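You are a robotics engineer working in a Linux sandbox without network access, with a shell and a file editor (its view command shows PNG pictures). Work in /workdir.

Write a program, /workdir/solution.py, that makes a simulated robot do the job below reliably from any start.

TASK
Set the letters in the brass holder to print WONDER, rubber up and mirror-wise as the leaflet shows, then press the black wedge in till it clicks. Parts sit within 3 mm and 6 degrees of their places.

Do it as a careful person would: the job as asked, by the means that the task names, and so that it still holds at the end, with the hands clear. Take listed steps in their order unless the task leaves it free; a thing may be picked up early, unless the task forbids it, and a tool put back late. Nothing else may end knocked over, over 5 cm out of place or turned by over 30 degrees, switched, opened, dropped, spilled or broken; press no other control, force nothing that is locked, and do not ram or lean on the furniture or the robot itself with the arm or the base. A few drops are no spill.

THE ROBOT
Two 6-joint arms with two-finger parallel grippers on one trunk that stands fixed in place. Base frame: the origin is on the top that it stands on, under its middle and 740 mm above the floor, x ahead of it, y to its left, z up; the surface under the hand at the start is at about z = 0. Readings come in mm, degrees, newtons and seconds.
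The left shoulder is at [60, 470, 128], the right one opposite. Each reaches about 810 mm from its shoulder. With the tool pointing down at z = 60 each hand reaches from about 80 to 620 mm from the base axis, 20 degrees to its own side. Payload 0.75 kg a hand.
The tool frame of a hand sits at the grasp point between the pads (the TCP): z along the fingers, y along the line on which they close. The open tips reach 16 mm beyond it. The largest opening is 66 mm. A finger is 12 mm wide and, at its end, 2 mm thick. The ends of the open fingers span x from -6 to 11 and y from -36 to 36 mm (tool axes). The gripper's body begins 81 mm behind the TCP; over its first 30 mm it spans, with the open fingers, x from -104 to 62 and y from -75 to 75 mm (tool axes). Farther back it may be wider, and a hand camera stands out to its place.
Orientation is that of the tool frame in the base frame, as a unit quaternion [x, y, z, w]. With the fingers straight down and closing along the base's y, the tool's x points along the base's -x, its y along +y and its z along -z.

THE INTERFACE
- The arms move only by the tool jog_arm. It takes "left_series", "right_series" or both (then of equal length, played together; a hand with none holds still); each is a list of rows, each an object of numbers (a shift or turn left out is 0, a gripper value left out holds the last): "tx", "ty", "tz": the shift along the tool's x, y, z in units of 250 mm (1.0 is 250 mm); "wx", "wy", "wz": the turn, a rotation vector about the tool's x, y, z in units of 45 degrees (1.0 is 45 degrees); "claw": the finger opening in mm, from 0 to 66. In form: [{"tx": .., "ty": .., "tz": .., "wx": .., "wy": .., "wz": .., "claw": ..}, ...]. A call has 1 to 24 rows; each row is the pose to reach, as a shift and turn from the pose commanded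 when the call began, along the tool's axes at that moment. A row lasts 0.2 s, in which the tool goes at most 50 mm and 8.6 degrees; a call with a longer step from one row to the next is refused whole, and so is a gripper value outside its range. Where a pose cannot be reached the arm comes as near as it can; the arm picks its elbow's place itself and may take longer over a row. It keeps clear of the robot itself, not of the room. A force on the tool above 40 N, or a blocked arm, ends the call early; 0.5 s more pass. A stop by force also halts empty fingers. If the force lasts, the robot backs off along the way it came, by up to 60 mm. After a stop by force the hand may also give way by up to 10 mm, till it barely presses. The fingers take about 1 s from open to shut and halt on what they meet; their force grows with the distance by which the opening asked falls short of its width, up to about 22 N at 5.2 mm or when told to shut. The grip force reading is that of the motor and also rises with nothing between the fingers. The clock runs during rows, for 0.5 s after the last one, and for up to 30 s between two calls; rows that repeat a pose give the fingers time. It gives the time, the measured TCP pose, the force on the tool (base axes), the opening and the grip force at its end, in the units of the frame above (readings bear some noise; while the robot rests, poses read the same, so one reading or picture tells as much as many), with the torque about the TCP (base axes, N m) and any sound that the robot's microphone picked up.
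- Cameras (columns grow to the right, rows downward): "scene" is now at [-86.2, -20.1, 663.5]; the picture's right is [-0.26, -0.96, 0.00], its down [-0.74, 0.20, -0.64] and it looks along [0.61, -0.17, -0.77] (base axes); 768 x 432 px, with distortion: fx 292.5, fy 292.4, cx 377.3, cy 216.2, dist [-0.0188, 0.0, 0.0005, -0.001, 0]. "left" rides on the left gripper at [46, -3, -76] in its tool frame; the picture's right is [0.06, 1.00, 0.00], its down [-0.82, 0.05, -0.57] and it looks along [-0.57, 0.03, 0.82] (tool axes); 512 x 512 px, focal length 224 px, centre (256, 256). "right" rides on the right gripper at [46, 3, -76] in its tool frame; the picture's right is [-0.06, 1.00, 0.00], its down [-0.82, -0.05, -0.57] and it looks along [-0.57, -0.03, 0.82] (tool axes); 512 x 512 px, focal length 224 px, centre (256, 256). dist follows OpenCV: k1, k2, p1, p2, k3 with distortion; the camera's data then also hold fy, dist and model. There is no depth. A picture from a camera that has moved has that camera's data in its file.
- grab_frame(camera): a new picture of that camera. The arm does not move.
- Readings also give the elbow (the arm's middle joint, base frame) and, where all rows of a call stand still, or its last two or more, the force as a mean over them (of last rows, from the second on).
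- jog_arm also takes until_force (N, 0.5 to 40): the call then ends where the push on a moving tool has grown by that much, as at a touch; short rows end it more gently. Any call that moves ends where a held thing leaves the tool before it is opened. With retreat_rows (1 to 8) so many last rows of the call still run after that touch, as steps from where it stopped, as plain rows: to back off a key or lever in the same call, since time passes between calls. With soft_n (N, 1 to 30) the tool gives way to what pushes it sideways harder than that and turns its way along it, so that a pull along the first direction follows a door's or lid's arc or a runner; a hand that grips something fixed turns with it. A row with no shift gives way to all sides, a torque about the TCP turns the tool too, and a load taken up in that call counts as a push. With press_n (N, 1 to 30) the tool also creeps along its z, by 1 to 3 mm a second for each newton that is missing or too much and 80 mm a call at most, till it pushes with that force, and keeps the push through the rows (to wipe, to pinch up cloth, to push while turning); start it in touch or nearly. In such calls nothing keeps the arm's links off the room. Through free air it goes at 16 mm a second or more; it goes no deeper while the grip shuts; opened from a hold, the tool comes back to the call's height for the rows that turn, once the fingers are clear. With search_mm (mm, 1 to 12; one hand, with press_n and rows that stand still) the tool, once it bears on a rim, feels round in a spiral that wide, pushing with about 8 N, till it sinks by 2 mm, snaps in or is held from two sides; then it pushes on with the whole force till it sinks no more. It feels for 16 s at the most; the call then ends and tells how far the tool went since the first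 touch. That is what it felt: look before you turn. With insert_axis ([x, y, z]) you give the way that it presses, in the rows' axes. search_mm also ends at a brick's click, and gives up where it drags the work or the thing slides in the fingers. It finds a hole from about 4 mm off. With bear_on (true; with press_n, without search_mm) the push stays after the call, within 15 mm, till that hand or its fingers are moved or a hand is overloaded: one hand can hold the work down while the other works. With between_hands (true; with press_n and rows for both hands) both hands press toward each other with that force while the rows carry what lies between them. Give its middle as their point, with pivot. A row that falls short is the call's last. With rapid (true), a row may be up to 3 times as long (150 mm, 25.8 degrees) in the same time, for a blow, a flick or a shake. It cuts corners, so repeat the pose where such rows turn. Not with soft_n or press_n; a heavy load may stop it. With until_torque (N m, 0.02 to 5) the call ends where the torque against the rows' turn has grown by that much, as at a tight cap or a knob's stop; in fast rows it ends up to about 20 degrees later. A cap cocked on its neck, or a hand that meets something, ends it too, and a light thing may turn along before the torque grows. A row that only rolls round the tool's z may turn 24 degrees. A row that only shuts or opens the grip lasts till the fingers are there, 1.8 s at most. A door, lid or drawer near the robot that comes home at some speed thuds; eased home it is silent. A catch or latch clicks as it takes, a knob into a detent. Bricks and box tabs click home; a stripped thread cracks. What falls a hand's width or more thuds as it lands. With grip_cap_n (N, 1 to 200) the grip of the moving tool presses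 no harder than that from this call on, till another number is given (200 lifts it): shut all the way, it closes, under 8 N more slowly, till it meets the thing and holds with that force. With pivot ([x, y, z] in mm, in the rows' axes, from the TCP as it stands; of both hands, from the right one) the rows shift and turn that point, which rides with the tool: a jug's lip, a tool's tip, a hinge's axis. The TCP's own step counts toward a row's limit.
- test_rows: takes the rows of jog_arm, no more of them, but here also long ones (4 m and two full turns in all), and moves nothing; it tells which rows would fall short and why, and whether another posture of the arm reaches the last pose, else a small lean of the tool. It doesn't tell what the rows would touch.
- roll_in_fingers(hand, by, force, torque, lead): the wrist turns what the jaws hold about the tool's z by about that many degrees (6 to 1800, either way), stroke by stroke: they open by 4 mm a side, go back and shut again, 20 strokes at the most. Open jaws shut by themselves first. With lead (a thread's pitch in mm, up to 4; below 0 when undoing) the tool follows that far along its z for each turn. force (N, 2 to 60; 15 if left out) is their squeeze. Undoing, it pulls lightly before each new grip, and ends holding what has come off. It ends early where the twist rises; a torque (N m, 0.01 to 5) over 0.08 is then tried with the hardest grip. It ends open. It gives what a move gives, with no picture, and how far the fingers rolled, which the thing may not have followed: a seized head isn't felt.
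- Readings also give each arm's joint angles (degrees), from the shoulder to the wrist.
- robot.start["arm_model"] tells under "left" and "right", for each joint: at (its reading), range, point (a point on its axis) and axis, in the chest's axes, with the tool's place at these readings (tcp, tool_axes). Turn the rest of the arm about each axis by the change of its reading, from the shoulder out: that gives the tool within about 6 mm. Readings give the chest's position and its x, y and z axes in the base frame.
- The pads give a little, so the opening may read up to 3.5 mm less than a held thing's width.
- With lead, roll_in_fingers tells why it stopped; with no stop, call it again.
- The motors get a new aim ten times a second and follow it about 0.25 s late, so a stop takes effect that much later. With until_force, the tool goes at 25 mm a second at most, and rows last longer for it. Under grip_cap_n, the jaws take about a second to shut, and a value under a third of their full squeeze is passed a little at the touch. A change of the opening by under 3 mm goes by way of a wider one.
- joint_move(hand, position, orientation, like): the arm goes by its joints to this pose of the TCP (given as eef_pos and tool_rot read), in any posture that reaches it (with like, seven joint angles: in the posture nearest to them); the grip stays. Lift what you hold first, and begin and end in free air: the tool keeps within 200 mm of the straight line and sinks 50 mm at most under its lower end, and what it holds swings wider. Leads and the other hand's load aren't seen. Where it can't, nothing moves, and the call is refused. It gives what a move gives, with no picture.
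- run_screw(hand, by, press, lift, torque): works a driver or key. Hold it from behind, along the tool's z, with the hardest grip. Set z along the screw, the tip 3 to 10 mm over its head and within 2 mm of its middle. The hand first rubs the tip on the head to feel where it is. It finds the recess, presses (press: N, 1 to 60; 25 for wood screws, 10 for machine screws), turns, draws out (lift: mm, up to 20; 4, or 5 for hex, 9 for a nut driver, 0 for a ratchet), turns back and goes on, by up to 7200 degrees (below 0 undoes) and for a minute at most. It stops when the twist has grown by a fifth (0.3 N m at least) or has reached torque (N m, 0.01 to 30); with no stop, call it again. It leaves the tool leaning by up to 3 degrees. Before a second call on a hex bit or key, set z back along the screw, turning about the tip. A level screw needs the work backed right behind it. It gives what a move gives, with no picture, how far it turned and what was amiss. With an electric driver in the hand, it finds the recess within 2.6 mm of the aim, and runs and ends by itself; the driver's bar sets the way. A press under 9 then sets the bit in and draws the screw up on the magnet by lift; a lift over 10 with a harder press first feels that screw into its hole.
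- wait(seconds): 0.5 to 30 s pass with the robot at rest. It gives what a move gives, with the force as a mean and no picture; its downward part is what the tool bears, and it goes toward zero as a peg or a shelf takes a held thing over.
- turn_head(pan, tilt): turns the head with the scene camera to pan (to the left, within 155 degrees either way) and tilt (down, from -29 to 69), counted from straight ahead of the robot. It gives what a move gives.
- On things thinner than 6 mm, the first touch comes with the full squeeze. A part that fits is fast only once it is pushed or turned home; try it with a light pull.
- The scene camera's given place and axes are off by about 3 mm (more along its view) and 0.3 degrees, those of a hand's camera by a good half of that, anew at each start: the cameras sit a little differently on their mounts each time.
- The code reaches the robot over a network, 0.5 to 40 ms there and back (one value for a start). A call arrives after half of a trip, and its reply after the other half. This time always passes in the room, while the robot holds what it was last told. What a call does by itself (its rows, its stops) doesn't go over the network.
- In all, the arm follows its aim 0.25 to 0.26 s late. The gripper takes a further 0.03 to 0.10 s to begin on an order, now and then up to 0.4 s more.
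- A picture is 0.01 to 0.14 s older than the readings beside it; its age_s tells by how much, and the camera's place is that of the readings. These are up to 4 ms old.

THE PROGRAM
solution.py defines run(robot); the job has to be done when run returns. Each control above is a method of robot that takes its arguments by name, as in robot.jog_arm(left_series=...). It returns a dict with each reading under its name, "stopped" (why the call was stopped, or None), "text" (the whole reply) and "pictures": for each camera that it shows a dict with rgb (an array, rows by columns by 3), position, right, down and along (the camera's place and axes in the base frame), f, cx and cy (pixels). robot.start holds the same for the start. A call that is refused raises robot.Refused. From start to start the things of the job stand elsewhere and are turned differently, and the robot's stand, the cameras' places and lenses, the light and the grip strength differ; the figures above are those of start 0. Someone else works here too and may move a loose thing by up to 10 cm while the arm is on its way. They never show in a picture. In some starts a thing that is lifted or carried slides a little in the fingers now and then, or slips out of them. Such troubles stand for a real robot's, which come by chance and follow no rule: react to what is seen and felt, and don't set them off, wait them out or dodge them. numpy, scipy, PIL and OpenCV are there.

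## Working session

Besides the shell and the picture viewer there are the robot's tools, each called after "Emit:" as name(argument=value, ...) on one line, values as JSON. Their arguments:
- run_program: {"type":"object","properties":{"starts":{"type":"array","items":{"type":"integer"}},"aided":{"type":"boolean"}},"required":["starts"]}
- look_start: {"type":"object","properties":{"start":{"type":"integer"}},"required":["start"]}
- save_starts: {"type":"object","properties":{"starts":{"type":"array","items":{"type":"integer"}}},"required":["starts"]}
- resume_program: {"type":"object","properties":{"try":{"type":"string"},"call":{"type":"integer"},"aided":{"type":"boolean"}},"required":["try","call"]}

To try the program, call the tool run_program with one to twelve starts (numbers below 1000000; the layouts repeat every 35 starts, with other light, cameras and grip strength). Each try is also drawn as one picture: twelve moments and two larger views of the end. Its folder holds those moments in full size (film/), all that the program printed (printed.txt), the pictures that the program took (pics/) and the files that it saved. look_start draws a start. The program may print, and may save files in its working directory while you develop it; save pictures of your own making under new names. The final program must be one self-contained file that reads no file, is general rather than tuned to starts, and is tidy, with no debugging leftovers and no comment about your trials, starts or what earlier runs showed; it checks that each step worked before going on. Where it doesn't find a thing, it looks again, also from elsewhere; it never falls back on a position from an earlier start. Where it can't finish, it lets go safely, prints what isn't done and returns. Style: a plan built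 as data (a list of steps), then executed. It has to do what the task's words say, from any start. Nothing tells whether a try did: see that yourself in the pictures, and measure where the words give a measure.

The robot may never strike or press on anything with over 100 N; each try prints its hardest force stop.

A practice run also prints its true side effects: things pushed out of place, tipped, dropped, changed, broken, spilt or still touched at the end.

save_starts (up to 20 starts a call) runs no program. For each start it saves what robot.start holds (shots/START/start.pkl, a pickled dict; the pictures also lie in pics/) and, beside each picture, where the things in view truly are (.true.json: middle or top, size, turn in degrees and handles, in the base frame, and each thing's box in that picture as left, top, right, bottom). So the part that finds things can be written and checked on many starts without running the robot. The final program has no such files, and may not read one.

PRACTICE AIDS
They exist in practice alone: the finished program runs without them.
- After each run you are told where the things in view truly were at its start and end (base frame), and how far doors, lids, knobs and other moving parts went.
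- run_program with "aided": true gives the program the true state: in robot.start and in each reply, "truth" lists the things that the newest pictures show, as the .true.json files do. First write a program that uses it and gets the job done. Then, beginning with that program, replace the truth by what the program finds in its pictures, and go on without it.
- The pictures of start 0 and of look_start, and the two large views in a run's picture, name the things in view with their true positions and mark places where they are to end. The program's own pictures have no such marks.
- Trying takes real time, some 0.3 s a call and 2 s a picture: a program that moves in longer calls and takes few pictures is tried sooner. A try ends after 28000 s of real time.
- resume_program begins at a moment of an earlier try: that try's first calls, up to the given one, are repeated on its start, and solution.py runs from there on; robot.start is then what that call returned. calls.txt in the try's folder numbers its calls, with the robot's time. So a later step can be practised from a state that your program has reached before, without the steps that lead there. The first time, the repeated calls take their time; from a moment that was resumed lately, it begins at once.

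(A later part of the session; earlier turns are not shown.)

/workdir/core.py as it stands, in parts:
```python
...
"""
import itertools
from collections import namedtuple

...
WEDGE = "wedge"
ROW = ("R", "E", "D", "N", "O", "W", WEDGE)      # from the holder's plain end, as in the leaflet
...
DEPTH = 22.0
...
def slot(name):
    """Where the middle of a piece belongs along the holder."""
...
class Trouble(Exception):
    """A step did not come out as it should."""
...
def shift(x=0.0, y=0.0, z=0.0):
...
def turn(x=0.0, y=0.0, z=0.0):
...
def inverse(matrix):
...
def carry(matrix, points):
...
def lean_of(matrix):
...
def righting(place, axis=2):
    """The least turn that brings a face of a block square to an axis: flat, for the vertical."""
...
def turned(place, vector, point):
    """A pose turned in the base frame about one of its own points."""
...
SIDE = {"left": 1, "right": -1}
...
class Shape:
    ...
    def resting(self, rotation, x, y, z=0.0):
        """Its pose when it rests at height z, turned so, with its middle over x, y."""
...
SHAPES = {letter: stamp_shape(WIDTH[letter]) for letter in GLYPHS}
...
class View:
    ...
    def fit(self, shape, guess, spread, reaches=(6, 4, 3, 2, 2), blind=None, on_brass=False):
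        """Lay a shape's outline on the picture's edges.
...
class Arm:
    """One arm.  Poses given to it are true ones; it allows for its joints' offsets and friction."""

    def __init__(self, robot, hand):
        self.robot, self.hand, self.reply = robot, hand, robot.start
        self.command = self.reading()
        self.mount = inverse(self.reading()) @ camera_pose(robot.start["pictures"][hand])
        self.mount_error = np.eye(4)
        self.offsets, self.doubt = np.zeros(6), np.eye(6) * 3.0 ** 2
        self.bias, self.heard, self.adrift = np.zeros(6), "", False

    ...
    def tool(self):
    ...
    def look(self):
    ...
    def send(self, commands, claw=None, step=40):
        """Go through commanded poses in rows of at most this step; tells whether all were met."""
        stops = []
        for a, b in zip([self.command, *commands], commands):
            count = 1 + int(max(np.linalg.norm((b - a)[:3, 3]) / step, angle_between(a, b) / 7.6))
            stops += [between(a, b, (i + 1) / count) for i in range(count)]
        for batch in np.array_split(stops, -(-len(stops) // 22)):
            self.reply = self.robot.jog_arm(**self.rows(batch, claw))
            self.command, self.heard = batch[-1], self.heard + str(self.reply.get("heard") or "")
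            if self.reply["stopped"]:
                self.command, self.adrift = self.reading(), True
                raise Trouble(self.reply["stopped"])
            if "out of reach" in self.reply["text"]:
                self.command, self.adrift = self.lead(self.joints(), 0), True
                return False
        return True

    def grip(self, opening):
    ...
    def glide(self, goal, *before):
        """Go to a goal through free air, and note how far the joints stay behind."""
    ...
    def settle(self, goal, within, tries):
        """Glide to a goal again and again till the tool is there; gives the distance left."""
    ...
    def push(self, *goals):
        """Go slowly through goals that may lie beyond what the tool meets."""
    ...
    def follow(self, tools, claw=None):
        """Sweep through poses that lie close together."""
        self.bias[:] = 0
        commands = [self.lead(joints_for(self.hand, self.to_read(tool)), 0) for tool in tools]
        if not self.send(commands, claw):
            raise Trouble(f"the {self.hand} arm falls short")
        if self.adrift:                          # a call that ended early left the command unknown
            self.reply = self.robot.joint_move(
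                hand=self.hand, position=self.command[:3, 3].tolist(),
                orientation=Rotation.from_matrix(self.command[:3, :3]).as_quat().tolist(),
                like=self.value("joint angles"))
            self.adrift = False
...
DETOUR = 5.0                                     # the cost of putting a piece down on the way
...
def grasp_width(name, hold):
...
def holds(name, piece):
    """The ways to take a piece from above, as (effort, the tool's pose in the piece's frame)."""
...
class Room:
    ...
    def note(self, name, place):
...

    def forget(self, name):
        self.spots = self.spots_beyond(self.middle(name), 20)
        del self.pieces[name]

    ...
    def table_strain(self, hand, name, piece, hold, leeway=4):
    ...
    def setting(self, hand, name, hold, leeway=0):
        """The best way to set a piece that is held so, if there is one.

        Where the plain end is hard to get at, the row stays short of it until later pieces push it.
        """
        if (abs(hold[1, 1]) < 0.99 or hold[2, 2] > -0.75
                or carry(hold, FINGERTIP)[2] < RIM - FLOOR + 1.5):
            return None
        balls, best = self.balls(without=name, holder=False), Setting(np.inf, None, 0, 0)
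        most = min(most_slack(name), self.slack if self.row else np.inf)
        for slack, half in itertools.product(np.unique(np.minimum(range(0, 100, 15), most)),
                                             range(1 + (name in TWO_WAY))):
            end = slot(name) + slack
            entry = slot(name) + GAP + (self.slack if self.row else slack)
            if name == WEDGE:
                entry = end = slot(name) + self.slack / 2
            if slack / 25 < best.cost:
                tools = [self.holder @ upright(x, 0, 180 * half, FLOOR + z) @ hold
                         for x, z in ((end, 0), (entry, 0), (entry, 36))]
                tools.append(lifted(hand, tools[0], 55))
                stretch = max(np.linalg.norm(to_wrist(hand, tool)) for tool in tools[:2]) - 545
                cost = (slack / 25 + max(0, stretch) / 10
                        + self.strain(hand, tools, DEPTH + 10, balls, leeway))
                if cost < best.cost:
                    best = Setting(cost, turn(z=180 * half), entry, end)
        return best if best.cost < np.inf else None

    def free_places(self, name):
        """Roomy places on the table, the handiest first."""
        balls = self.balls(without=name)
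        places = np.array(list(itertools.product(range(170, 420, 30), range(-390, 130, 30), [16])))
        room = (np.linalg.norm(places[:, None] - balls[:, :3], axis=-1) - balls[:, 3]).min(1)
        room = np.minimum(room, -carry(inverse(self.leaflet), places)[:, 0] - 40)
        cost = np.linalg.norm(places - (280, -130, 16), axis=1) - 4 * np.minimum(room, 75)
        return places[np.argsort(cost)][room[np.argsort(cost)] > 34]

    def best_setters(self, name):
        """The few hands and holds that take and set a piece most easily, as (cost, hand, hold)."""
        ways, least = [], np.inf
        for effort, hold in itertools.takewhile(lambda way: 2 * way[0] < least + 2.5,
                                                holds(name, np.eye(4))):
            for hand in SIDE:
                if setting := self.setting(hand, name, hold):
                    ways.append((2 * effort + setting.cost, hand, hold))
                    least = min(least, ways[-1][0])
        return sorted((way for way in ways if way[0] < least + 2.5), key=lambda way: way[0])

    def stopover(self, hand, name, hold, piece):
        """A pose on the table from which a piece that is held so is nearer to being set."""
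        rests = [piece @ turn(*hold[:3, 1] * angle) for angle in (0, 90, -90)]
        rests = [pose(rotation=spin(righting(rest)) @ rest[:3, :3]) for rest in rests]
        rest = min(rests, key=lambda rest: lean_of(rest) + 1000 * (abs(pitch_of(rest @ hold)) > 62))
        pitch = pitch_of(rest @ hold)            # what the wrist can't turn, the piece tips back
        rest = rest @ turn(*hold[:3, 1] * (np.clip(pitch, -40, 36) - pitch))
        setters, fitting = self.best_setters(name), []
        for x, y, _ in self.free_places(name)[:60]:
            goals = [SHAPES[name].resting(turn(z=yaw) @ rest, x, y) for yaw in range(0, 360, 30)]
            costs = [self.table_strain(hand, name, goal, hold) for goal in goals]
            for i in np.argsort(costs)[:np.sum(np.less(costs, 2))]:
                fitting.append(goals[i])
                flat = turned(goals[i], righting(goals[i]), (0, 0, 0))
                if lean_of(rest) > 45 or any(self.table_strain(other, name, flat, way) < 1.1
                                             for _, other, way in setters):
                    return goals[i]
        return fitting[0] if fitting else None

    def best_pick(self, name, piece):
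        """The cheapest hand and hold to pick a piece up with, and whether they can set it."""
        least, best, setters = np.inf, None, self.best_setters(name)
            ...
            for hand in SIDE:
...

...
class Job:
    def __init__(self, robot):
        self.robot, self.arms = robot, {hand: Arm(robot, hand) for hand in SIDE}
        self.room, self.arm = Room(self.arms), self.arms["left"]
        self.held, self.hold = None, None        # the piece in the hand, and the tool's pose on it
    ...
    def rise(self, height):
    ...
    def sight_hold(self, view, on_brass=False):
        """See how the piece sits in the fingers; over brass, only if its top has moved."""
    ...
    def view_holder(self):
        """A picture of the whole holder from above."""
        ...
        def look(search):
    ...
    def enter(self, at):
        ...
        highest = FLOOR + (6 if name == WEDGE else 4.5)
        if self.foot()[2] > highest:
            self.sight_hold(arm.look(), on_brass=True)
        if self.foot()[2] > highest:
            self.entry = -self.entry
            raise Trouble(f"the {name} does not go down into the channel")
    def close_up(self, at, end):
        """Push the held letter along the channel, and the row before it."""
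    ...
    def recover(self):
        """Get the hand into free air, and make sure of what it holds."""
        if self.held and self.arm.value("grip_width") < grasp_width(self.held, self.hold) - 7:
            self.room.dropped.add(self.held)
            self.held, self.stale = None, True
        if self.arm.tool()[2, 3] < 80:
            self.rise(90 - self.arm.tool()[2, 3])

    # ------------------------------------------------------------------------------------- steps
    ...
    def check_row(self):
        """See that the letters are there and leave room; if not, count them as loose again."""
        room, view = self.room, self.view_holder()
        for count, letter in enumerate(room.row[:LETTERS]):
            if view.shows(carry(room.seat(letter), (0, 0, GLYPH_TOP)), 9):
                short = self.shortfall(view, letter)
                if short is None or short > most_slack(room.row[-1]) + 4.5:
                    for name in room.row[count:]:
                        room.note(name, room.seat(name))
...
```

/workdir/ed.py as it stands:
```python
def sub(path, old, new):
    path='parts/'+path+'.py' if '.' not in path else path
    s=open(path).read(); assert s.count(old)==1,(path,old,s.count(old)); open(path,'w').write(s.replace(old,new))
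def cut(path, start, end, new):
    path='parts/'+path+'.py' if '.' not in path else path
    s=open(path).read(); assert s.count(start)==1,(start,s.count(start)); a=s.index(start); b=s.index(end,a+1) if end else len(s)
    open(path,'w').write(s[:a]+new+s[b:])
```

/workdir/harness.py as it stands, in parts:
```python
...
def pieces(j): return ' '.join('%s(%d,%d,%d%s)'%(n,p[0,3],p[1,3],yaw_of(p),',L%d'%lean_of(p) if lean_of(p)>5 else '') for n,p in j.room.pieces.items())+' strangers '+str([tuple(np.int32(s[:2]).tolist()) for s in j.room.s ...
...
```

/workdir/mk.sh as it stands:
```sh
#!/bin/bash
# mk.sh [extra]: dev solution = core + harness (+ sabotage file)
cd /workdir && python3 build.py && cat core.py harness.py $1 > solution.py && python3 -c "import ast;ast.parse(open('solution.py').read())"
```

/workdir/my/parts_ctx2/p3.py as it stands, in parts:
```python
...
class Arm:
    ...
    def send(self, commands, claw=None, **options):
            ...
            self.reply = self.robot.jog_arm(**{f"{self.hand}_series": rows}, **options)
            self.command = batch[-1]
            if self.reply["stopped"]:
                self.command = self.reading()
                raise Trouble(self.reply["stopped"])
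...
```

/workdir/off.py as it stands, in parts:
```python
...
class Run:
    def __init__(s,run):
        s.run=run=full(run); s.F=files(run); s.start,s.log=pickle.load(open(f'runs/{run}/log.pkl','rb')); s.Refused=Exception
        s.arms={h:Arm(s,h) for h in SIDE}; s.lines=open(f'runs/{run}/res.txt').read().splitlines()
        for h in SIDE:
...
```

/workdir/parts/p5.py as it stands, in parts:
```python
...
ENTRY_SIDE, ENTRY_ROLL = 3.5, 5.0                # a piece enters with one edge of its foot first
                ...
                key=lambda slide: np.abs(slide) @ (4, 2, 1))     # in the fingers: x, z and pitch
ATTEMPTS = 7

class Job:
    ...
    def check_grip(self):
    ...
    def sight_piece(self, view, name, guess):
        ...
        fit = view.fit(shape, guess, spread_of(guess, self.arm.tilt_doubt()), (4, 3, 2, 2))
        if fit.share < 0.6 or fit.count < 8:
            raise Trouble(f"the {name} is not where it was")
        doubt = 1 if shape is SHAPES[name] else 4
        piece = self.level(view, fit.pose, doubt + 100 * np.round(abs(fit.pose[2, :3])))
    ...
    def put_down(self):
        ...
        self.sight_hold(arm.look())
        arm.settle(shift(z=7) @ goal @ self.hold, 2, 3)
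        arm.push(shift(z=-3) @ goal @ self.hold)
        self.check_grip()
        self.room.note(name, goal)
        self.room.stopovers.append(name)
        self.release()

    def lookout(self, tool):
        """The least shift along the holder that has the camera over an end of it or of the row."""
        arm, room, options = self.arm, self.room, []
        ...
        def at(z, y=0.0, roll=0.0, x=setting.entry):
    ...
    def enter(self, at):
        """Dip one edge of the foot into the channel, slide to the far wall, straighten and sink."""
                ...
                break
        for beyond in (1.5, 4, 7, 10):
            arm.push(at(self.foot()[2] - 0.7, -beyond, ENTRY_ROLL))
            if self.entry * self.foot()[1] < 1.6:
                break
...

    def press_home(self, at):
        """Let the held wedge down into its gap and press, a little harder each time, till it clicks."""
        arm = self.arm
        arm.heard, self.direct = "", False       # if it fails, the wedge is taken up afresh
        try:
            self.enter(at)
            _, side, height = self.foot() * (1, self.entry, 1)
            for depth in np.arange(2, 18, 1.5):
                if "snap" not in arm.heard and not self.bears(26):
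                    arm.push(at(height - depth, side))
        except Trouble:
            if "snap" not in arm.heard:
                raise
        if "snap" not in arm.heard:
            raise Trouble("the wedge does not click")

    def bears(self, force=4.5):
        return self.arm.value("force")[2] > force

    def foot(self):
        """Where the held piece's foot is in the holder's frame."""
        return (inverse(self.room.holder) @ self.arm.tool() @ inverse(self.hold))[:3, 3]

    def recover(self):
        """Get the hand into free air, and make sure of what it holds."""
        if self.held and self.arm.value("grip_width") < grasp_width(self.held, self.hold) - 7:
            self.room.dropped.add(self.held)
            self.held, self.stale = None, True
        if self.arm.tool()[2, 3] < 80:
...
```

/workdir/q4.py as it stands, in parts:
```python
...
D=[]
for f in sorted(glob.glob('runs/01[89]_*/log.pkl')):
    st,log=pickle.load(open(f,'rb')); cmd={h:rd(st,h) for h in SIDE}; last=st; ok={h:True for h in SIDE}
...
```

```bash
cd /workdir && cat > e1.py <<'E'
from ed import *
sub('p3','''np.zeros(6), "", False''','''np.zeros(6), "", True''')
sub('p3','''# a call that ended early left the command unknown''','''# at first, or after a call cut short, the command is unknown''')
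cut('p4','    def free_places(self, name):','    def best_setters(','''    def free_places(self, name):
        """Roomy places on the table, the handiest first."""
        balls = self.balls(without=name)
        places = np.array([(x, y, 16) for x in range(110, 450, 30) for y in range(-390, 160, 30)
                           if np.hypot(x - 60, abs(y) - 470) > 225])
        room = (np.linalg.norm(places[:, None] - balls[:, :3], axis=-1) - balls[:, 3]).min(1)
        room = np.minimum(room, -carry(inverse(self.leaflet), places)[:, 0] - 30)
        cost = np.linalg.norm(places - (280, -100, 16), axis=1) - 4 * np.minimum(room, 65)
        return places[np.argsort(cost)][room[np.argsort(cost)] > 28]

''')
cut('p4','''        setters, fitting = self.best_setters(name), []''','''    def best_pick(''','''        setters, least, best = self.best_setters(name) * (lean_of(rest) < 45), np.inf, None
        for x, y, _ in self.free_places(name):
            for yaw in range(0, 360, 30):
                goal = SHAPES[name].resting(turn(z=yaw) @ rest, x, y)
                if (cost := self.table_strain(hand, name, goal, hold)) < least:
                    flat = turned(goal, righting(goal), (0, 0, 0))
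                    onward = (way[0] - setters[0][0] + self.table_strain(way[1], name, flat, way[2])
                              for way in setters)
                    cost += min(*onward, 4 * DETOUR) if setters else 0
                    if cost < least:
                        least, best = cost, goal
            if least < 1.6:
                break
        return best

''')
sub('p4','''    def forget(self, name):''','''    def lose(self, name):
        """Count a piece among the unknown things again; it may have tumbled."""
        self.pieces.pop(name, None)
        self.dropped.add(name)

    def forget(self, name):''')
sub('p5','''        if fit.share < 0.6 or fit.count < 8:
            raise''','''        if fit.share < 0.6 or fit.count < 8:
            self.room.lose(name)
            raise''')
sub('p5','''            self.room.dropped.add(self.held)
''','''            self.room.lose(self.held)
''')
sub('p5','''        arm.settle(shift(z=7) @ goal @ self.hold, 2, 3)
        arm.push(shift(z=-3) @ goal @ self.hold)
        self.check_grip()
        self.room.note(name, goal)
''','''        arm.settle(shift(z=7) @ goal @ self.hold, 2, 3)
        for z in np.arange(0, -15, -2.5):
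            height = arm.tool()[2, 3]
            arm.push(shift(z=z) @ goal @ self.hold)
            if height - arm.tool()[2, 3] < 1.2 and self.bears():
                break
        self.check_grip()
        self.room.note(name, goal)
''')
sub('p5','''        for beyond in (1.5, 4, 7, 10):
            arm.push(at(self.foot()[2] - 0.7, -beyond, ENTRY_ROLL))
''','''        height = self.foot()[2] - 0.7
        for beyond in (1.5, 4, 7, 10):
            arm.push(at(height, -beyond, ENTRY_ROLL))
''')
cut('p5','''    def press_home(self, at):''','''    def bears(''','''    def press_home(self, at):
        """Let the held wedge down into its gap, press harder and harder till it clicks, let go."""
        arm = self.arm
        arm.heard, self.direct = "", False       # if it fails, the wedge is taken up afresh
        with contextlib.suppress(Trouble):
            self.enter(at)
            for _ in range(3):
                _, side, height = self.foot() * (1, self.entry, 1)
                for depth in np.arange(2, 18, 1.5):
                    if not self.latched() and not self.bears(26):
                        arm.push(at(height - depth, side))
                if not self.latched():
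                    break
                arm.grip(DEPTH + 12)
                if self.latched():
                    break
                arm.grip(0)
        if not self.latched():
            raise Trouble("the wedge does not click")
        arm.grip(DEPTH + 12)

    def latched(self):
        """Whether the wedge has been heard to click in, and not to come loose since."""
        return self.arm.heard.rfind("snap") > self.arm.heard.rfind("pop")

''')
sub('p1','import itertools\n','import contextlib\nimport itertools\n')
sub('p5','ATTEMPTS = 7','ATTEMPTS = 10')
E
python3 e1.py && ./mk.sh && sed -n '/def release/,/def check_grip/p' parts/p5.py; (python3 plan1.py 1 5 7 11 15 21 23 28 30 34)
```

```text
    def release(self):
        """Ease off, let go and lift the hand away."""
        self.arm.glide(self.arm.tool())
        self.held, opening = None, self.arm.value("grip_width") + 13
        self.arm.grip(min(opening, 66))
        self.rise(55)

    def check_grip(self):Traceback (most recent call last):
  File "/workdir/plan1.py", line 25, in <module>
    goal=room.stopover(hand,name,hold,piece)
  File "/workdir/core.py", line 1123, in stopover
    setters, least, best = self.best_setters(name) * (lean_of(rest) < 45), np.inf, None
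                           ~~~~~~~~~~~~~~~~~~~~~~~~^~~~~~~~~~~~~~~~~~~~~~
TypeError: can't multiply sequence by non-int of type 'numpy.bool'
```

```bash
cd /workdir && cat > e1.py <<'E'
from ed import *
sub('p4','''        setters, least, best = self.best_setters(name) * (lean_of(rest) < 45), np.inf, None
''','''        setters, least, best = self.best_setters(name) if lean_of(rest) < 45 else [], np.inf, None
''')
sub('p1','import contextlib\n','')
sub('p3','''    def __init__(self, robot, hand):
        self.robot, self.hand, self.reply = robot, hand, robot.start
''','''    def __init__(self, robot, hand, sounds):
        self.robot, self.hand, self.sounds, self.reply = robot, hand, sounds, robot.start
''')
sub('p3','''        self.bias, self.heard, self.adrift = np.zeros(6), "", True''','''        self.bias, self.adrift = np.zeros(6), True''')
sub('p3','''            self.command, self.heard = batch[-1], self.heard + str(self.reply.get("heard") or "")
''','''            self.command = batch[-1]
            self.sounds.append(str(self.reply.get("heard") or ""))
''')
sub('p5','''        self.robot, self.arms = robot, {hand: Arm(robot, hand) for hand in SIDE}
''','''        self.robot, self.sounds = robot, []
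        self.arms = {hand: Arm(robot, hand, self.sounds) for hand in SIDE}
''')
cut('p5','    def release(self):','    def check_grip(','''    def open_fingers(self):
        self.arm.grip(grasp_width(self.held, self.hold) + 12)

    def release(self):
        """Ease off, let go and lift the hand away."""
        self.arm.glide(self.arm.tool())
        self.open_fingers()
        self.held = None
        self.rise(55)

''')
cut('p5','''    def press_home(self, at):''','''    def bears(''','''    def press_home(self, at):
        """Press the held wedge down, harder and harder, till it clicks and stays in when let go."""
        for _ in range(3):
            _, side, height = self.foot() * (1, self.entry, 1)
            for depth in np.arange(2, 18, 1.5):
                if not self.latched() and not self.bears(26):
                    self.arm.push(at(height - depth, side))
            if not self.latched():
                break
            self.open_fingers()
            if self.latched():
                return
            self.arm.grip(0)
        raise Trouble("the wedge does not click")

    def latched(self):
        """Whether the wedge has been heard to click in, and not to come loose since."""
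        heard = " ".join(self.sounds)
        return heard.rfind("snap") > heard.rfind("pop")

''')
sub('p5','''        if name == WEDGE:
            self.press_home(at)
        else:
            self.enter(at)
            self.close_up(at, setting.end)
            self.check_grip()
        room.slack = (setting.end - slot(name)) * (name != WEDGE)
        self.release()
        room.row.append(name)
''','''        self.direct = name != WEDGE              # a wedge that jams is taken up afresh
        self.enter(at)
        if name == WEDGE:
            self.press_home(at)
        else:
            self.close_up(at, setting.end)
            self.check_grip()
        room.slack = (setting.end - slot(name)) * (name != WEDGE)
        room.row.append(name)
        self.release()
''')
sub('p5','''        if self.foot()[2] > highest:
            self.sight_hold(arm.look(), on_brass=True)
        if self.foot()[2] > highest:
''','''        if self.foot()[2] > highest:
            self.sight_hold(arm.look(), on_brass=True)
        if self.foot()[2] > highest and not self.latched():
''')
sub('p5','''        """Get the hand into free air, and make sure of what it holds."""
''','''        """Get the hand into free air, and make sure of what it holds."""
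        if self.held == WEDGE and self.latched():
            self.open_fingers()
            self.room.row = list(ROW)
        if self.held in self.room.row:
            self.release()
''')
sub('p5','''        room, view = self.room, self.view_holder()
''','''        room, view = self.room, self.view_holder()
        if WEDGE in room.row and not self.latched():
            room.row.remove(WEDGE)
            room.lose(WEDGE)
            raise Trouble("the wedge has come loose")
''')
sub('off.py','Arm(s,h)','Arm(s,h,[])')
E
python3 e1.py && ./mk.sh && (python3 plan1.py 1 5 7 11 15 21 23 28 30 34)
```

```text
1 R r-0(0.0,0)|E l-0> r-0(0.0,0)|D r-0(0.0,0)|N r-0(0.0,0)|O r-0(0.0,0)|W r-0(0.0,0)|w r-0(0.0,0) 0s
5 R r-0> l-0(0.5,0)|E l-0(0.5,0)|D r24(1.4,0)|N r-24(0.3,0)|O r12(1.9,0)|W r-12(0.3,0)|w r-0(1.8,0) 1s
7 R r-0(3.4,0)|E r-0(4.5,0)|D r-0> l-0(0.5,0)|N l-0(0.5,0)|O l-24(0.5,0)|W l-0(0.5,0)|w r-0> l-0(0.5,0) 1s
11 R r-0(0.0,0)|E r-0(0.0,0)|D r-0(0.0,0)|N r-0(0.0,0)|O r-0(0.0,0)|W l-0> r-0(0.0,0)|w r-24(0.0,0) 0s
15 R r-0> l-0(0.5,0)|E l-0(0.5,0)|D r-0> l-0(0.5,0)|N l24(0.5,0)|O r-0> l-0(0.5,0)|W l-12(0.5,0)|w r-0> l-0(0.5,0) 1s
21 R r12(0.5,0)|E r12(1.4,0)|D l-0> r24(0.0,0)|N r24(0.8,0)|O r34(0.0,0)|W r24(4.1,0)|w l12(2.3,0) 1s
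23 R r-0> l-0(0.5,0)|E l-0(0.5,0)|D l-0(0.5,0)|N r-0> l-0(0.5,0)|O r12(2.7,0)|W r-0(4.5,0)|w r-0(3.1,0) 2s
28 R r12> r-0(0.0,0)|E r-0(0.0,0)|D r-0(0.0,0)|N r-0(0.0,0)|O r-0(0.0,0)|W r-0(0.0,0)|w r-0(0.0,0) 0s
30 R r-0(0.0,0)|E l-0> r-0(0.0,0)|D r-12(0.4,0)|N r-0(0.0,0)|O r-12(0.0,0)|W r-0(0.0,0)|w r-0(0.0,0) 0s
34 R r-0(0.0,0)|E l12> r-0(0.0,0)|D r-0(0.0,0)|N r-0(0.0,0)|O r-0(0.0,0)|W r-0(0.0,0)|w r-0(0.0,0) 0s
```

```bash
cd /workdir && ./mk.sh && grep -n "latched\|adrift" parts/*.py | cut -c1-140
```

```text
parts/p3.py:15:        self.bias, self.adrift = np.zeros(6), True
parts/p3.py:104:                self.command, self.adrift = self.reading(), True
parts/p3.py:107:                self.command, self.adrift = self.lead(self.joints(), 0), True
parts/p3.py:171:        if self.adrift:                          # at first, or after a call cut short, the command is unknown
parts/p3.py:176:            self.adrift = False
parts/p5.py:340:        if self.foot()[2] > highest and not self.latched():
parts/p5.py:359:                if not self.latched() and not self.bears(26):
parts/p5.py:361:            if not self.latched():
parts/p5.py:364:            if self.latched():
parts/p5.py:369:    def latched(self):
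parts/p5.py:383:        if self.held == WEDGE and self.latched():
parts/p5.py:432:        if WEDGE in room.row and not self.latched():
```

Emit:
run_program(starts=[7,15,17,18,23], aided=true)

```text
start 7: the program ran to its end; ended at 421 s after 274 calls; force stops 0; side effects: none; picture: runs/020_start7/film.png
truly, at the start (base frame, mm): brass letter holder middle [278.0, 67.0, 12.0], turned -1.0 degrees; letter r stamp middle [280.0, -288.0, 16.0], turned 171.0 degrees; letter e stamp middle [24.0, -203.0, 16.0], turned 109.0 degrees; letter d stamp middle [307.0, -140.0, 16.0], turned -80.0 degrees; letter n stamp middle [262.0, -10.0, 16.0], turned -118.0 degrees; letter o stamp middle [257.0, -139.0, 16.0], turned 133.0 degrees; letter w stamp middle [181.0, -74.0, 16.0], turned 51.0 degrees; locking wedge middle [348.0, -133.0, 14.0], turned -179.0 degrees; leaflet middle [505.0, -176.0, 133.0], turned -98.0 degrees; brass finial middle [313.0, 220.0, 15.0], turned -90.0 degrees; brass finial middle [313.0, 270.0, 15.0], turned -90.0 degrees; shrine column middle [323.0, 335.0, 69.0], turned -90.0 degrees; letter a stamp middle [168.0, -20.0, 16.0], turned -90.0 degrees; letter s stamp middle [238.0, -410.0, 16.0], turned -90.0 degrees; moss paint tub middle [578.0, 105.0, 23.0], turned -90.0 degrees; shrine column middle [323.0, 395.0, 69.0], turned -90.0 degrees
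truly, at the end (base frame, mm): brass letter holder middle [275.0, 65.0, 12.0], turned 0.0 degrees; letter r stamp middle [217.0, 65.0, 27.0], turned 0.0 degrees; letter e stamp middle [233.0, 66.0, 27.0], turned 0.0 degrees; letter d stamp middle [249.0, 66.0, 27.0], turned 0.0 degrees; letter n stamp middle [268.0, 65.0, 27.0], turned 180.0 degrees; letter o stamp middle [288.0, 65.0, 27.0], turned 0.0 degrees; letter w stamp middle [313.0, 65.0, 27.0], turned 0.0 degrees; locking wedge middle [335.0, 65.0, 25.0], turned 0.0 degrees; shrine column middle [323.0, 395.0, 69.0], turned -90.0 degrees; leaflet middle [527.0, 545.0, 133.0], turned -90.0 degrees; shrine column middle [323.0, 335.0, 69.0], turned -90.0 degrees; column stand middle [323.0, 365.0, 10.0], turned -90.0 degrees; letter s stamp middle [238.0, -410.0, 16.0], turned -90.0 degrees; plum paint tub middle [578.0, -495.0, 23.0], turned -105.0 degrees; shrine plinth middle [218.0, 545.0, 10.0], turned -90.0 degrees; brass finial middle [313.0, 270.0, 15.0], turned -90.0 degrees
WONDER is set and the wedge has clicked.
calls 274 clock 420.9 cpu 10

start 15: the program ran to its end; ended at 625 s after 422 calls; force stops 0; side effects: none; picture: runs/020_start15/film.png
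truly, at the start (base frame, mm): brass letter holder middle [263.0, 127.0, 12.0], turned -28.0 degrees; letter r stamp middle [268.0, -350.0, 16.0], turned -171.0 degrees; letter e stamp middle [166.0, -48.0, 16.0], turned 112.0 degrees; letter d stamp middle [304.0, -81.0, 16.0], turned 21.0 degrees; letter n stamp middle [160.0, -176.0, 16.0], turned -64.0 degrees; letter o stamp middle [322.0, -194.0, 16.0], turned 18.0 degrees; letter w stamp middle [219.0, -111.0, 16.0], turned 94.0 degrees; locking wedge middle [317.0, -284.0, 14.0], turned -125.0 degrees; leaflet middle [564.0, -187.0, 133.0], turned -89.0 degrees; brass finial middle [363.0, 220.0, 15.0], turned -90.0 degrees; letter a stamp middle [218.0, -20.0, 16.0], turned -90.0 degrees; letter s stamp middle [288.0, -410.0, 16.0], turned -90.0 degrees; brass finial middle [363.0, 270.0, 15.0], turned -90.0 degrees; shrine column middle [373.0, 335.0, 69.0], turned -90.0 degrees; shrine roof middle [248.0, 320.0, 22.0], turned -90.0 degrees; shrine column middle [373.0, 395.0, 69.0], turned -90.0 degrees
truly, at the end (base frame, mm): brass letter holder middle [263.0, 127.0, 12.0], turned -28.0 degrees; letter r stamp middle [211.0, 154.0, 27.0], turned -28.0 degrees; letter e stamp middle [225.0, 146.0, 27.0], turned -28.0 degrees; letter d stamp middle [240.0, 139.0, 27.0], turned -28.0 degrees; letter n stamp middle [256.0, 130.0, 27.0], turned 152.0 degrees; letter o stamp middle [275.0, 121.0, 27.0], turned 152.0 degrees; letter w stamp middle [296.0, 109.0, 27.0], turned -27.0 degrees; locking wedge middle [316.0, 99.0, 25.0], turned -27.0 degrees; shrine column middle [373.0, 395.0, 69.0], turned -90.0 degrees; shrine column middle [373.0, 335.0, 69.0], turned -90.0 degrees; column stand middle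 [373.0, 365.0, 10.0], turned -90.0 degrees; leaflet middle [576.0, 545.0, 133.0], turned -90.0 degrees; letter s stamp middle [288.0, -410.0, 16.0], turned -90.0 degrees; shrine plinth middle [268.0, 545.0, 10.0], turned -90.0 degrees; brass finial middle [363.0, 270.0, 15.0], turned -90.0 degrees; shrine roof middle [248.0, 320.0, 22.0], turned -90.0 degrees
Trying to set the E: the holder is not where it was.
Trying to set the E: the holder is not where it was.
Trying to set the E: the holder is not where it was.
Trying to set the O: the fingers do not get round the O.
WONDER is set and the wedge has clicked.
calls 422 clock 625.2 cpu 14

start 17: the program ran to its end; ended at 393 s after 310 calls; force stops 0; side effects: none; picture: runs/020_start17/film.png
truly, at the start (base frame, mm): brass letter holder middle [281.0, -120.0, 12.0], turned 1.0 degrees; letter r stamp middle [169.0, -328.0, 16.0], turned 180.0 degrees; letter e stamp middle [473.0, -170.0, 16.0], turned 161.0 degrees; letter d stamp middle [395.0, -153.0, 16.0], turned -70.0 degrees; letter n stamp middle [416.0, -304.0, 16.0], turned -128.0 degrees; letter o stamp middle [203.0, -178.0, 16.0], turned -167.0 degrees; letter w stamp middle [221.0, -47.0, 16.0], turned 13.0 degrees; locking wedge middle [378.0, 23.0, 14.0], turned 143.0 degrees; letter a stamp middle [268.0, -20.0, 16.0], turned -90.0 degrees; letter s stamp middle [338.0, -410.0, 16.0], turned -90.0 degrees; brass finial middle [413.0, 220.0, 15.0], turned -90.0 degrees; brass finial middle [413.0, 270.0, 15.0], turned -90.0 degrees; shrine roof middle [298.0, 320.0, 22.0], turned -90.0 degrees; shrine column middle [423.0, 335.0, 69.0], turned -90.0 degrees; leaflet middle [629.0, -165.0, 133.0], turned -89.0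 degrees; column stand middle [423.0, 365.0, 10.0], turned -90.0 degrees
truly, at the end (base frame, mm): brass letter holder middle [280.0, -123.0, 12.0], turned 2.0 degrees; letter r stamp middle [222.0, -125.0, 27.0], turned 2.0 degrees; letter e stamp middle [238.0, -124.0, 27.0], turned 2.0 degrees; letter d stamp middle [254.0, -123.0, 27.0], turned 2.0 degrees; letter n stamp middle [273.0, -123.0, 27.0], turned -178.0 degrees; letter o stamp middle [293.0, -122.0, 27.0], turned -178.0 degrees; letter w stamp middle [318.0, -121.0, 27.0], turned 2.0 degrees; locking wedge middle [340.0, -120.0, 25.0], turned 2.0 degrees; shrine column middle [423.0, 395.0, 69.0], turned -90.0 degrees; shrine column middle [423.0, 335.0, 69.0], turned -90.0 degrees; letter s stamp middle [338.0, -410.0, 16.0], turned -90.0 degrees; shrine plinth middle [318.0, 545.0, 10.0], turned -90.0 degrees; column stand middle [423.0, 365.0, 10.0], turned -90.0 degrees; leaflet middle [626.0, 545.0, 133.0], turned -90.0 degrees; shrine roof middle [298.0, 320.0, 22.0], turned -90.0 degrees; brass finial middle [413.0, 270.0, 15.0], turned -90.0 degrees
Trying to set the O: the O does not go down into the channel.
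WONDER is set and the wedge has clicked.
calls 310 clock 392.9 cpu 8

start 18: the program ran to its end; ended at 434 s after 1454 calls; force stops 0; side effects: none; picture: runs/020_start18/film.png
truly, at the start (base frame, mm): brass letter holder middle [229.0, -312.0, 12.0], turned 49.0 degrees; letter r stamp middle [344.0, -374.0, 16.0], turned 166.0 degrees; letter e stamp middle [383.0, -166.0, 16.0], turned -100.0 degrees; letter d stamp middle [248.0, -208.0, 16.0], turned -144.0 degrees; letter n stamp middle [321.0, -109.0, 16.0], turned -84.0 degrees; letter o stamp middle [341.0, -330.0, 16.0], turned 37.0 degrees; letter w stamp middle [382.0, -78.0, 16.0], turned 163.0 degrees; locking wedge middle [179.0, -419.0, 14.0], turned -35.0 degrees; shrine column middle [423.0, 345.0, 69.0], turned -90.0 degrees; letter s stamp middle [338.0, -460.0, 16.0], turned -90.0 degrees; shrine plinth middle [318.0, 495.0, 10.0], turned -90.0 degrees; shrine column middle [423.0, 285.0, 69.0], turned -90.0 degrees; column stand middle [423.0, 315.0, 10.0], turned -90.0 degrees; leaflet middle [627.0, 495.0, 133.0], turned -90.0 degrees; shrine roof middle [298.0, 270.0, 22.0], turned -90.0 degrees; leaflet middle [613.0, -275.0, 133.0], turned -94.0 degrees
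truly, at the end (base frame, mm): brass letter holder middle [224.0, -318.0, 12.0], turned 50.0 degrees; letter r stamp middle [186.0, -363.0, 27.0], turned 50.0 degrees; letter e stamp middle [196.0, -351.0, 27.0], turned 50.0 degrees; letter d stamp middle [207.0, -338.0, 27.0], turned 50.0 degrees; letter n stamp middle [219.0, -324.0, 27.0], turned 50.0 degrees; letter o stamp middle [232.0, -308.0, 27.0], turned 50.0 degrees; letter w stamp middle [248.0, -290.0, 27.0], turned 50.0 degrees; locking wedge middle [179.0, -419.0, 14.0], turned -35.0 degrees; shrine column middle [423.0, 345.0, 69.0], turned -90.0 degrees; shrine plinth middle [318.0, 495.0, 10.0], turned -90.0 degrees; letter s stamp middle [338.0, -460.0, 16.0], turned -90.0 degrees; shrine column middle [423.0, 285.0, 69.0], turned -90.0 degrees; column stand middle [423.0, 315.0, 10.0], turned -90.0 degrees; leaflet middle [627.0, 495.0, 133.0], turned -90.0 degrees; shrine roof middle [298.0, 270.0, 22.0], turned -90.0 degrees; brass finial middle [413.0, 220.0, 15.0], turned -90.0 degrees
Trying to press the wedge in till it clicks: no hand gets at the wedge.
Trying to press the wedge in till it clicks: no hand gets at the wedge.
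Trying to press the wedge in till it clicks: no hand gets at the wedge.
Trying to press the wedge in till it clicks: no hand gets at the wedge.
Trying to press the wedge in till it clicks: no hand gets at the wedge.
Trying to press the wedge in till it clicks: no hand gets at the wedge.
Trying to press the wedge in till it clicks: no hand gets at the wedge.
Trying to press the wedge in till it clicks: no hand gets at the wedge.
Trying to press the wedge in till it clicks: no hand gets at the wedge.
Trying to press the wedge in till it clicks: the wedge is no longer there.
Not done: press the wedge in till it clicks; take the hands away.
calls 1454 clock 433.9 cpu 22

start 23: the program ran to its end; ended at 554 s after 439 calls; force stops 0; side effects: none; picture: runs/020_start23/film.png
truly, at the start (base frame, mm): brass letter holder middle [233.0, 89.0, 12.0], turned -44.0 degrees; letter r stamp middle [370.0, -195.0, 16.0], turned 79.0 degrees; letter e stamp middle [375.0, 14.0, 16.0], turned 122.0 degrees; letter d stamp middle [344.0, 99.0, 16.0], turned 33.0 degrees; letter n stamp middle [216.0, -463.0, 16.0], turned 67.0 degrees; letter o stamp middle [329.0, -327.0, 16.0], turned 143.0 degrees; letter w stamp middle [453.0, -63.0, 16.0], turned 71.0 degrees; locking wedge middle [328.0, -210.0, 14.0], turned 51.0 degrees; letter a stamp middle [268.0, -20.0, 16.0], turned -90.0 degrees; brass finial middle [413.0, 220.0, 15.0], turned -90.0 degrees; brass finial middle [413.0, 270.0, 15.0], turned -90.0 degrees; shrine column middle [423.0, 335.0, 69.0], turned -90.0 degrees; shrine roof middle [298.0, 320.0, 22.0], turned -90.0 degrees; letter s stamp middle [338.0, -410.0, 16.0], turned -90.0 degrees; shrine column middle [423.0, 395.0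, 69.0], turned -90.0 degrees; column stand middle [423.0, 365.0, 10.0], turned -90.0 degrees
truly, at the end (base frame, mm): brass letter holder middle [230.0, 89.0, 12.0], turned -42.0 degrees; letter r stamp middle [187.0, 129.0, 27.0], turned -42.0 degrees; letter e stamp middle [198.0, 118.0, 27.0], turned -42.0 degrees; letter d stamp middle [211.0, 107.0, 27.0], turned -42.0 degrees; letter n stamp middle [225.0, 94.0, 27.0], turned -42.0 degrees; letter o stamp middle [240.0, 81.0, 27.0], turned 138.0 degrees; letter w stamp middle [258.0, 64.0, 27.0], turned -42.0 degrees; locking wedge middle [274.0, 49.0, 25.0], turned -42.0 degrees; shrine column middle [423.0, 395.0, 69.0], turned -90.0 degrees; shrine column middle [423.0, 335.0, 69.0], turned -90.0 degrees; letter s stamp middle [338.0, -410.0, 16.0], turned -90.0 degrees; column stand middle [423.0, 365.0, 10.0], turned -90.0 degrees; shrine plinth middle [318.0, 545.0, 10.0], turned -90.0 degrees; leaflet middle [626.0, 545.0, 133.0], turned -90.0 degrees; shrine roof middle [298.0, 320.0, 22.0], turned -90.0 degrees; brass finial middle [413.0, 270.0, 15.0], turned -90.0 degrees
Trying to press the wedge in till it clicks: the wedge does not go down into the channel.
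WONDER is set and the wedge has clicked.
calls 439 clock 553.9 cpu 13
```

```bash
cd /workdir && python3 sm.py 20; sed -i "s#runs/01\[89\]_\*/log.pkl#runs/'+sys.argv[1]+'_*/log.pkl#" q4.py && python3 q4.py 020; grep -B2 "!!" runs/020_start15/res.txt | cut -c1-170; grep -B12 "!!" runs/020_start17/res.txt | cut -c1-140;  grep -B12 "!!" runs/020_start23/res.txt | cut -c1-140
```

```text
020_start7 picks 8 relays 1 slid 0 thud 0 short 0 stop 0 leant 0 maxF 9 left 4 calls 272
020_start15 picks 13 relays 6 slid 1 thud 0 short 0 stop 0 leant 0 maxF 10 left 9 calls 420
020_start17 picks 8 relays 1 slid 3 thud 0 short 0 stop 0 leant 0 maxF 10 left 1 calls 309
020_start18 picks 6 relays 0 slid 1 thud 0 short 0 stop 0 leant 0 maxF 19 left 0 calls 1451
020_start23 picks 11 relays 4 slid 0 thud 0 short 0 stop 0 leant 0 maxF 25 left 6 calls 437
20_start15 left  L0.90  0.15±0.14 -0.13±0.14 | -0.30±0.60 -2.32±0.32 |  0.24±1.04 -0.72±1.28 | -0.05±0.73 -0.44±0.67 |
20_start15 right L0.83  0.09±0.12 -0.34±0.10 | -0.29±0.33 -2.50±0.20 |  0.05±0.10 -0.85±0.26 |  0.16±0.22 -0.13±0.24 |
20_start17 right L0.73  0.16±0.09 -0.02±0.14 | -0.16±0.26 -2.13±0.19 | -0.02±0.15 -1.02±0.22 |  0.30±0.20 -0.14±0.15 |
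20_start18 right L0.53  0.11±0.14 -0.15±0.15 | -0.12±0.31 -2.16±0.43 |  0.11±0.13 -0.94±0.15 |  0.12±0.10 -0.22±0.15 |
20_start23 left  L0.85  0.13±0.09 -0.14±0.15 | -0.19±0.29 -2.32±0.22 |  0.13±0.47 -0.84±0.42 |  0.19±0.26 -0.31±0.29 |
20_start23 right L0.75  0.17±0.20 -0.09±0.13 | -0.21±0.62 -2.32±0.40 |  0.09±0.32 -0.84±0.34 |  0.06±0.28 -0.25±0.38 |
20_start7  left  L0.98  0.20±0.15 -0.17±0.10 | -0.26±0.18 -2.11±0.15 | -0.14±0.44 -0.89±0.31 |  0.20±0.25 -0.01±0.34 |
20_start7  right L0.86  0.23±0.14 -0.09±0.07 | -0.14±0.38 -2.22±0.37 | -0.17±0.15 -0.89±0.25 |  0.23±0.24 -0.23±0.19 |
 91   143     settle left 2.5 of 2.0 after 2
 93   144     fit sight_holder 0.10 n10 a9 [ 0.1 -0.8  0.3] [-0.  -0.2 -1. ]
 93   144   !! insert the holder is not where it was
--
 96   148   sight_holder -> piece [-42.1   2.8  54.5] [ 0.9  0.3 -0.1] TRUE E dxyz [-40.2   3.3  55. ] yaw 0 tilt 1
100   152     fit sight_holder 0.09 n9 a8 [ 0.1 -0.7  0.8] [-0.  -0.3 -1.1]
100   152   !! insert the holder is not where it was
--
105   159     settle left 3.3 of 2.0 after 2
108   161     fit sight_holder 0.09 n9 a8 [0.1 0.9 0.7] [-0.  -0.3 -0.9]
108   161   !! insert the holder is not where it was
--
272   403   sight_piece -> [298.1 -64.7   4.8] [ -0.    0.  -39.2] true [293. -64.   0.] [  0.   0. -42.]
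276   408     settle left 5.5 of 1.3 after 4
276   408   !! pick the fingers do not get round the O
183   217     settle left 4.4 of 2.5 after 2
184   217   sight_piece -> [ 202.1 -178.3   -3.9] [ 0.  -0.  12.9] true [ 203. -178.    0.] [  -0.   -0. -167.]
189   223  pick -> O right w 20.8 direct 1 hold [-4.3 -0.1 31.7] pitch -1
189   223  insert O cost 0.0 slack 0 entry 7
191   225   sight_holder -> piece [10.7 -2.6 56.1] [-0.4  0.1  0.4] TRUE O dxyz [10.9 -5.8 57. ] yaw 1 tilt 1
193   227     settle left 4.5 of 2.0 after 2
196   230   sight_holder -> piece [ 7.7  2.7 29.7] [4.5 0.6 0. ] TRUE O dxyz [ 7.1 -1.7 30. ] yaw 0 tilt 5
199   233     push piece [ 7.4  4.8 19.6] [ 5.8 -0.8  0.3] F [0.5 1.9 0.4] w 20.8
200   235     push piece [ 6.1  2.3 19.4] [ 5.4 -0.3  0.6] F [ 0.7  3.6 -1.8] w 20.8
201   236     push piece [ 5.   1.7 19.9] [5.3 0.2 0.5] F [0.  2.6 2.3] w 20.8
202   237     push piece [ 4.2  0.5 21.8] [ 5.7 -0.4  0.7] F [1.6 7.2 1.2] w 20.8
203   239     push piece [ 8.3 -0.7 21.7] [ 0.4 -0.4 -0.4] F [-3.5 -5.5  9.7] w 20.8
204   239   !! insert the O does not go down into the channel
382   467     fit sight_holder 0.61 n89 a0 [-0.1 -0.2  7.1] [-0.3  0.6 -1.1]
382   467     fit sight_holder 0.75 n55 a1 [2.2 0.7 7.8] [-0.   0.1 -1.1]
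382   467     fit sight_holder 0.59 n89 a0 [-0.2 -0.3  7. ] [-0.3  0.7 -1.1]
382   467     fit sight_holder 0.58 n89 a0 [-0.2 -0.4  7. ] [-0.3  0.7 -1.1]
382   467   sight_holder -> piece [66.2 -2.2 50.4] [-0.4 -0.2 -5. ] TRUE wedge dxyz [39.  -0.9 51. ] yaw -5 tilt 1
384   471     settle left 3.9 of 2.0 after 2
386   473     settle left 11.3 of 2.0 after 2
387   473   sight_holder -> piece [-1.3  1.1 42.9] [ 5.6  0.5 -0. ] TRUE wedge dxyz [-29.   -0.1  41. ] yaw 0 tilt 3
391   478     settle left 15.8 of 1.0 after 4
392   481     push piece [-2.7  7.5 42.3] [7.2 0.8 0. ] F [ 0.9 -2.6 24.8] w 21.0
393   485     push piece [ 1.6 -0.5 42.2] [5.3 0.2 0.2] F [-0.9  4.   8.5] w 21.0
394   486     push piece [ 2.7 -1.5 42.4] [ 0.3 -0.   0.1] F [ 1.4 -6.3 10.7] w 21.0
395   486   !! insert the wedge does not go down into the channel
```

```bash
cd /workdir && awk '/pick wedge/{f=1} f' runs/020_start18/res.txt | cut -c1-220 | head -24; python3 pic.py 20.18:5 >/dev/null; ls runs/020_start18/pics | tail -5
```

```text
245   265  pick wedge
248   269   survey -> S(348,-467,91) A(273,-75,-90) strangers [] H [ 225.6 -312.6    0. ] [ 0.   0.  49.9]
250   270   survey -> S(348,-467,91) A(273,-75,-90) strangers [] H [ 225.6 -312.6    0. ] [ 0.   0.  49.9]
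252   272   study -> S(348,-467,91) A(273,-75,-90) strangers [] off [-0.2 -0.4 -0.4  5.6 -0.7  0.1]
261   275   study -> A(273,-75,-90) S(336,-463,92) wedge(174,-427,146) strangers [(194, -393)] off [-0.2 -0.4 -0.4  5.6 -0.7  0.1]
354   275   !! pick no hand gets at the wedge
354   275  recover 
357   279  survey -> A(273,-75,-90) S(336,-463,92) strangers [(194, -393)] H [ 225.6 -312.6    0. ] [ 0.   0.  49.9]
357   279  pick wedge
361   282   study -> A(273,-75,-90) S(336,-463,92) strangers [] off [-0.2 -0.4 -0.4  5.6 -0.7  0.1]
364   286   survey -> A(273,-75,-90) S(336,-463,92) strangers [] H [ 225.6 -312.6    0. ] [ 0.   0.  49.9]
366   287   survey -> A(273,-75,-90) S(336,-463,92) strangers [] H [ 225.6 -312.6    0. ] [ 0.   0.  49.9]
368   290   study -> A(273,-75,-90) S(336,-463,92) strangers [] off [-0.2 -0.4 -0.4  5.6 -0.7  0.1]
378   292   study -> A(273,-75,-90) S(336,-463,92) wedge(174,-427,-33) strangers [(194, -394)] off [-0.2 -0.4 -0.4  5.6 -0.7  0.1]
466   292   !! pick no hand gets at the wedge
466   292  recover 
469   297  survey -> A(273,-75,-90) S(336,-463,92) strangers [(194, -394)] H [ 225.6 -312.6    0. ] [ 0.   0.  49.9]
469   297  pick wedge
473   300   study -> A(273,-75,-90) S(336,-463,92) strangers [] off [-0.2 -0.4 -0.4  5.6 -0.7  0.1]
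476   303   survey -> A(273,-75,-90) S(336,-463,92) strangers [] H [ 225.6 -312.6    0. ] [ 0.   0.  49.9]
478   304   survey -> A(273,-75,-90) S(336,-463,92) strangers [] H [ 225.6 -312.6    0. ] [ 0.   0.  49.9]
480   307   study -> A(273,-75,-90) S(336,-463,92) strangers [] off [-0.2 -0.4 -0.4  5.6 -0.7  0.1]
490   310   study -> A(273,-75,-90) S(336,-464,92) wedge(174,-427,-33) strangers [] off [-0.2 -0.4 -0.4  5.6 -0.7  0.1]
597   310   !! pick no hand gets at the wedge
995_scene.png
997_scene.json
997_scene.png
999_right.json
999_right.png
```

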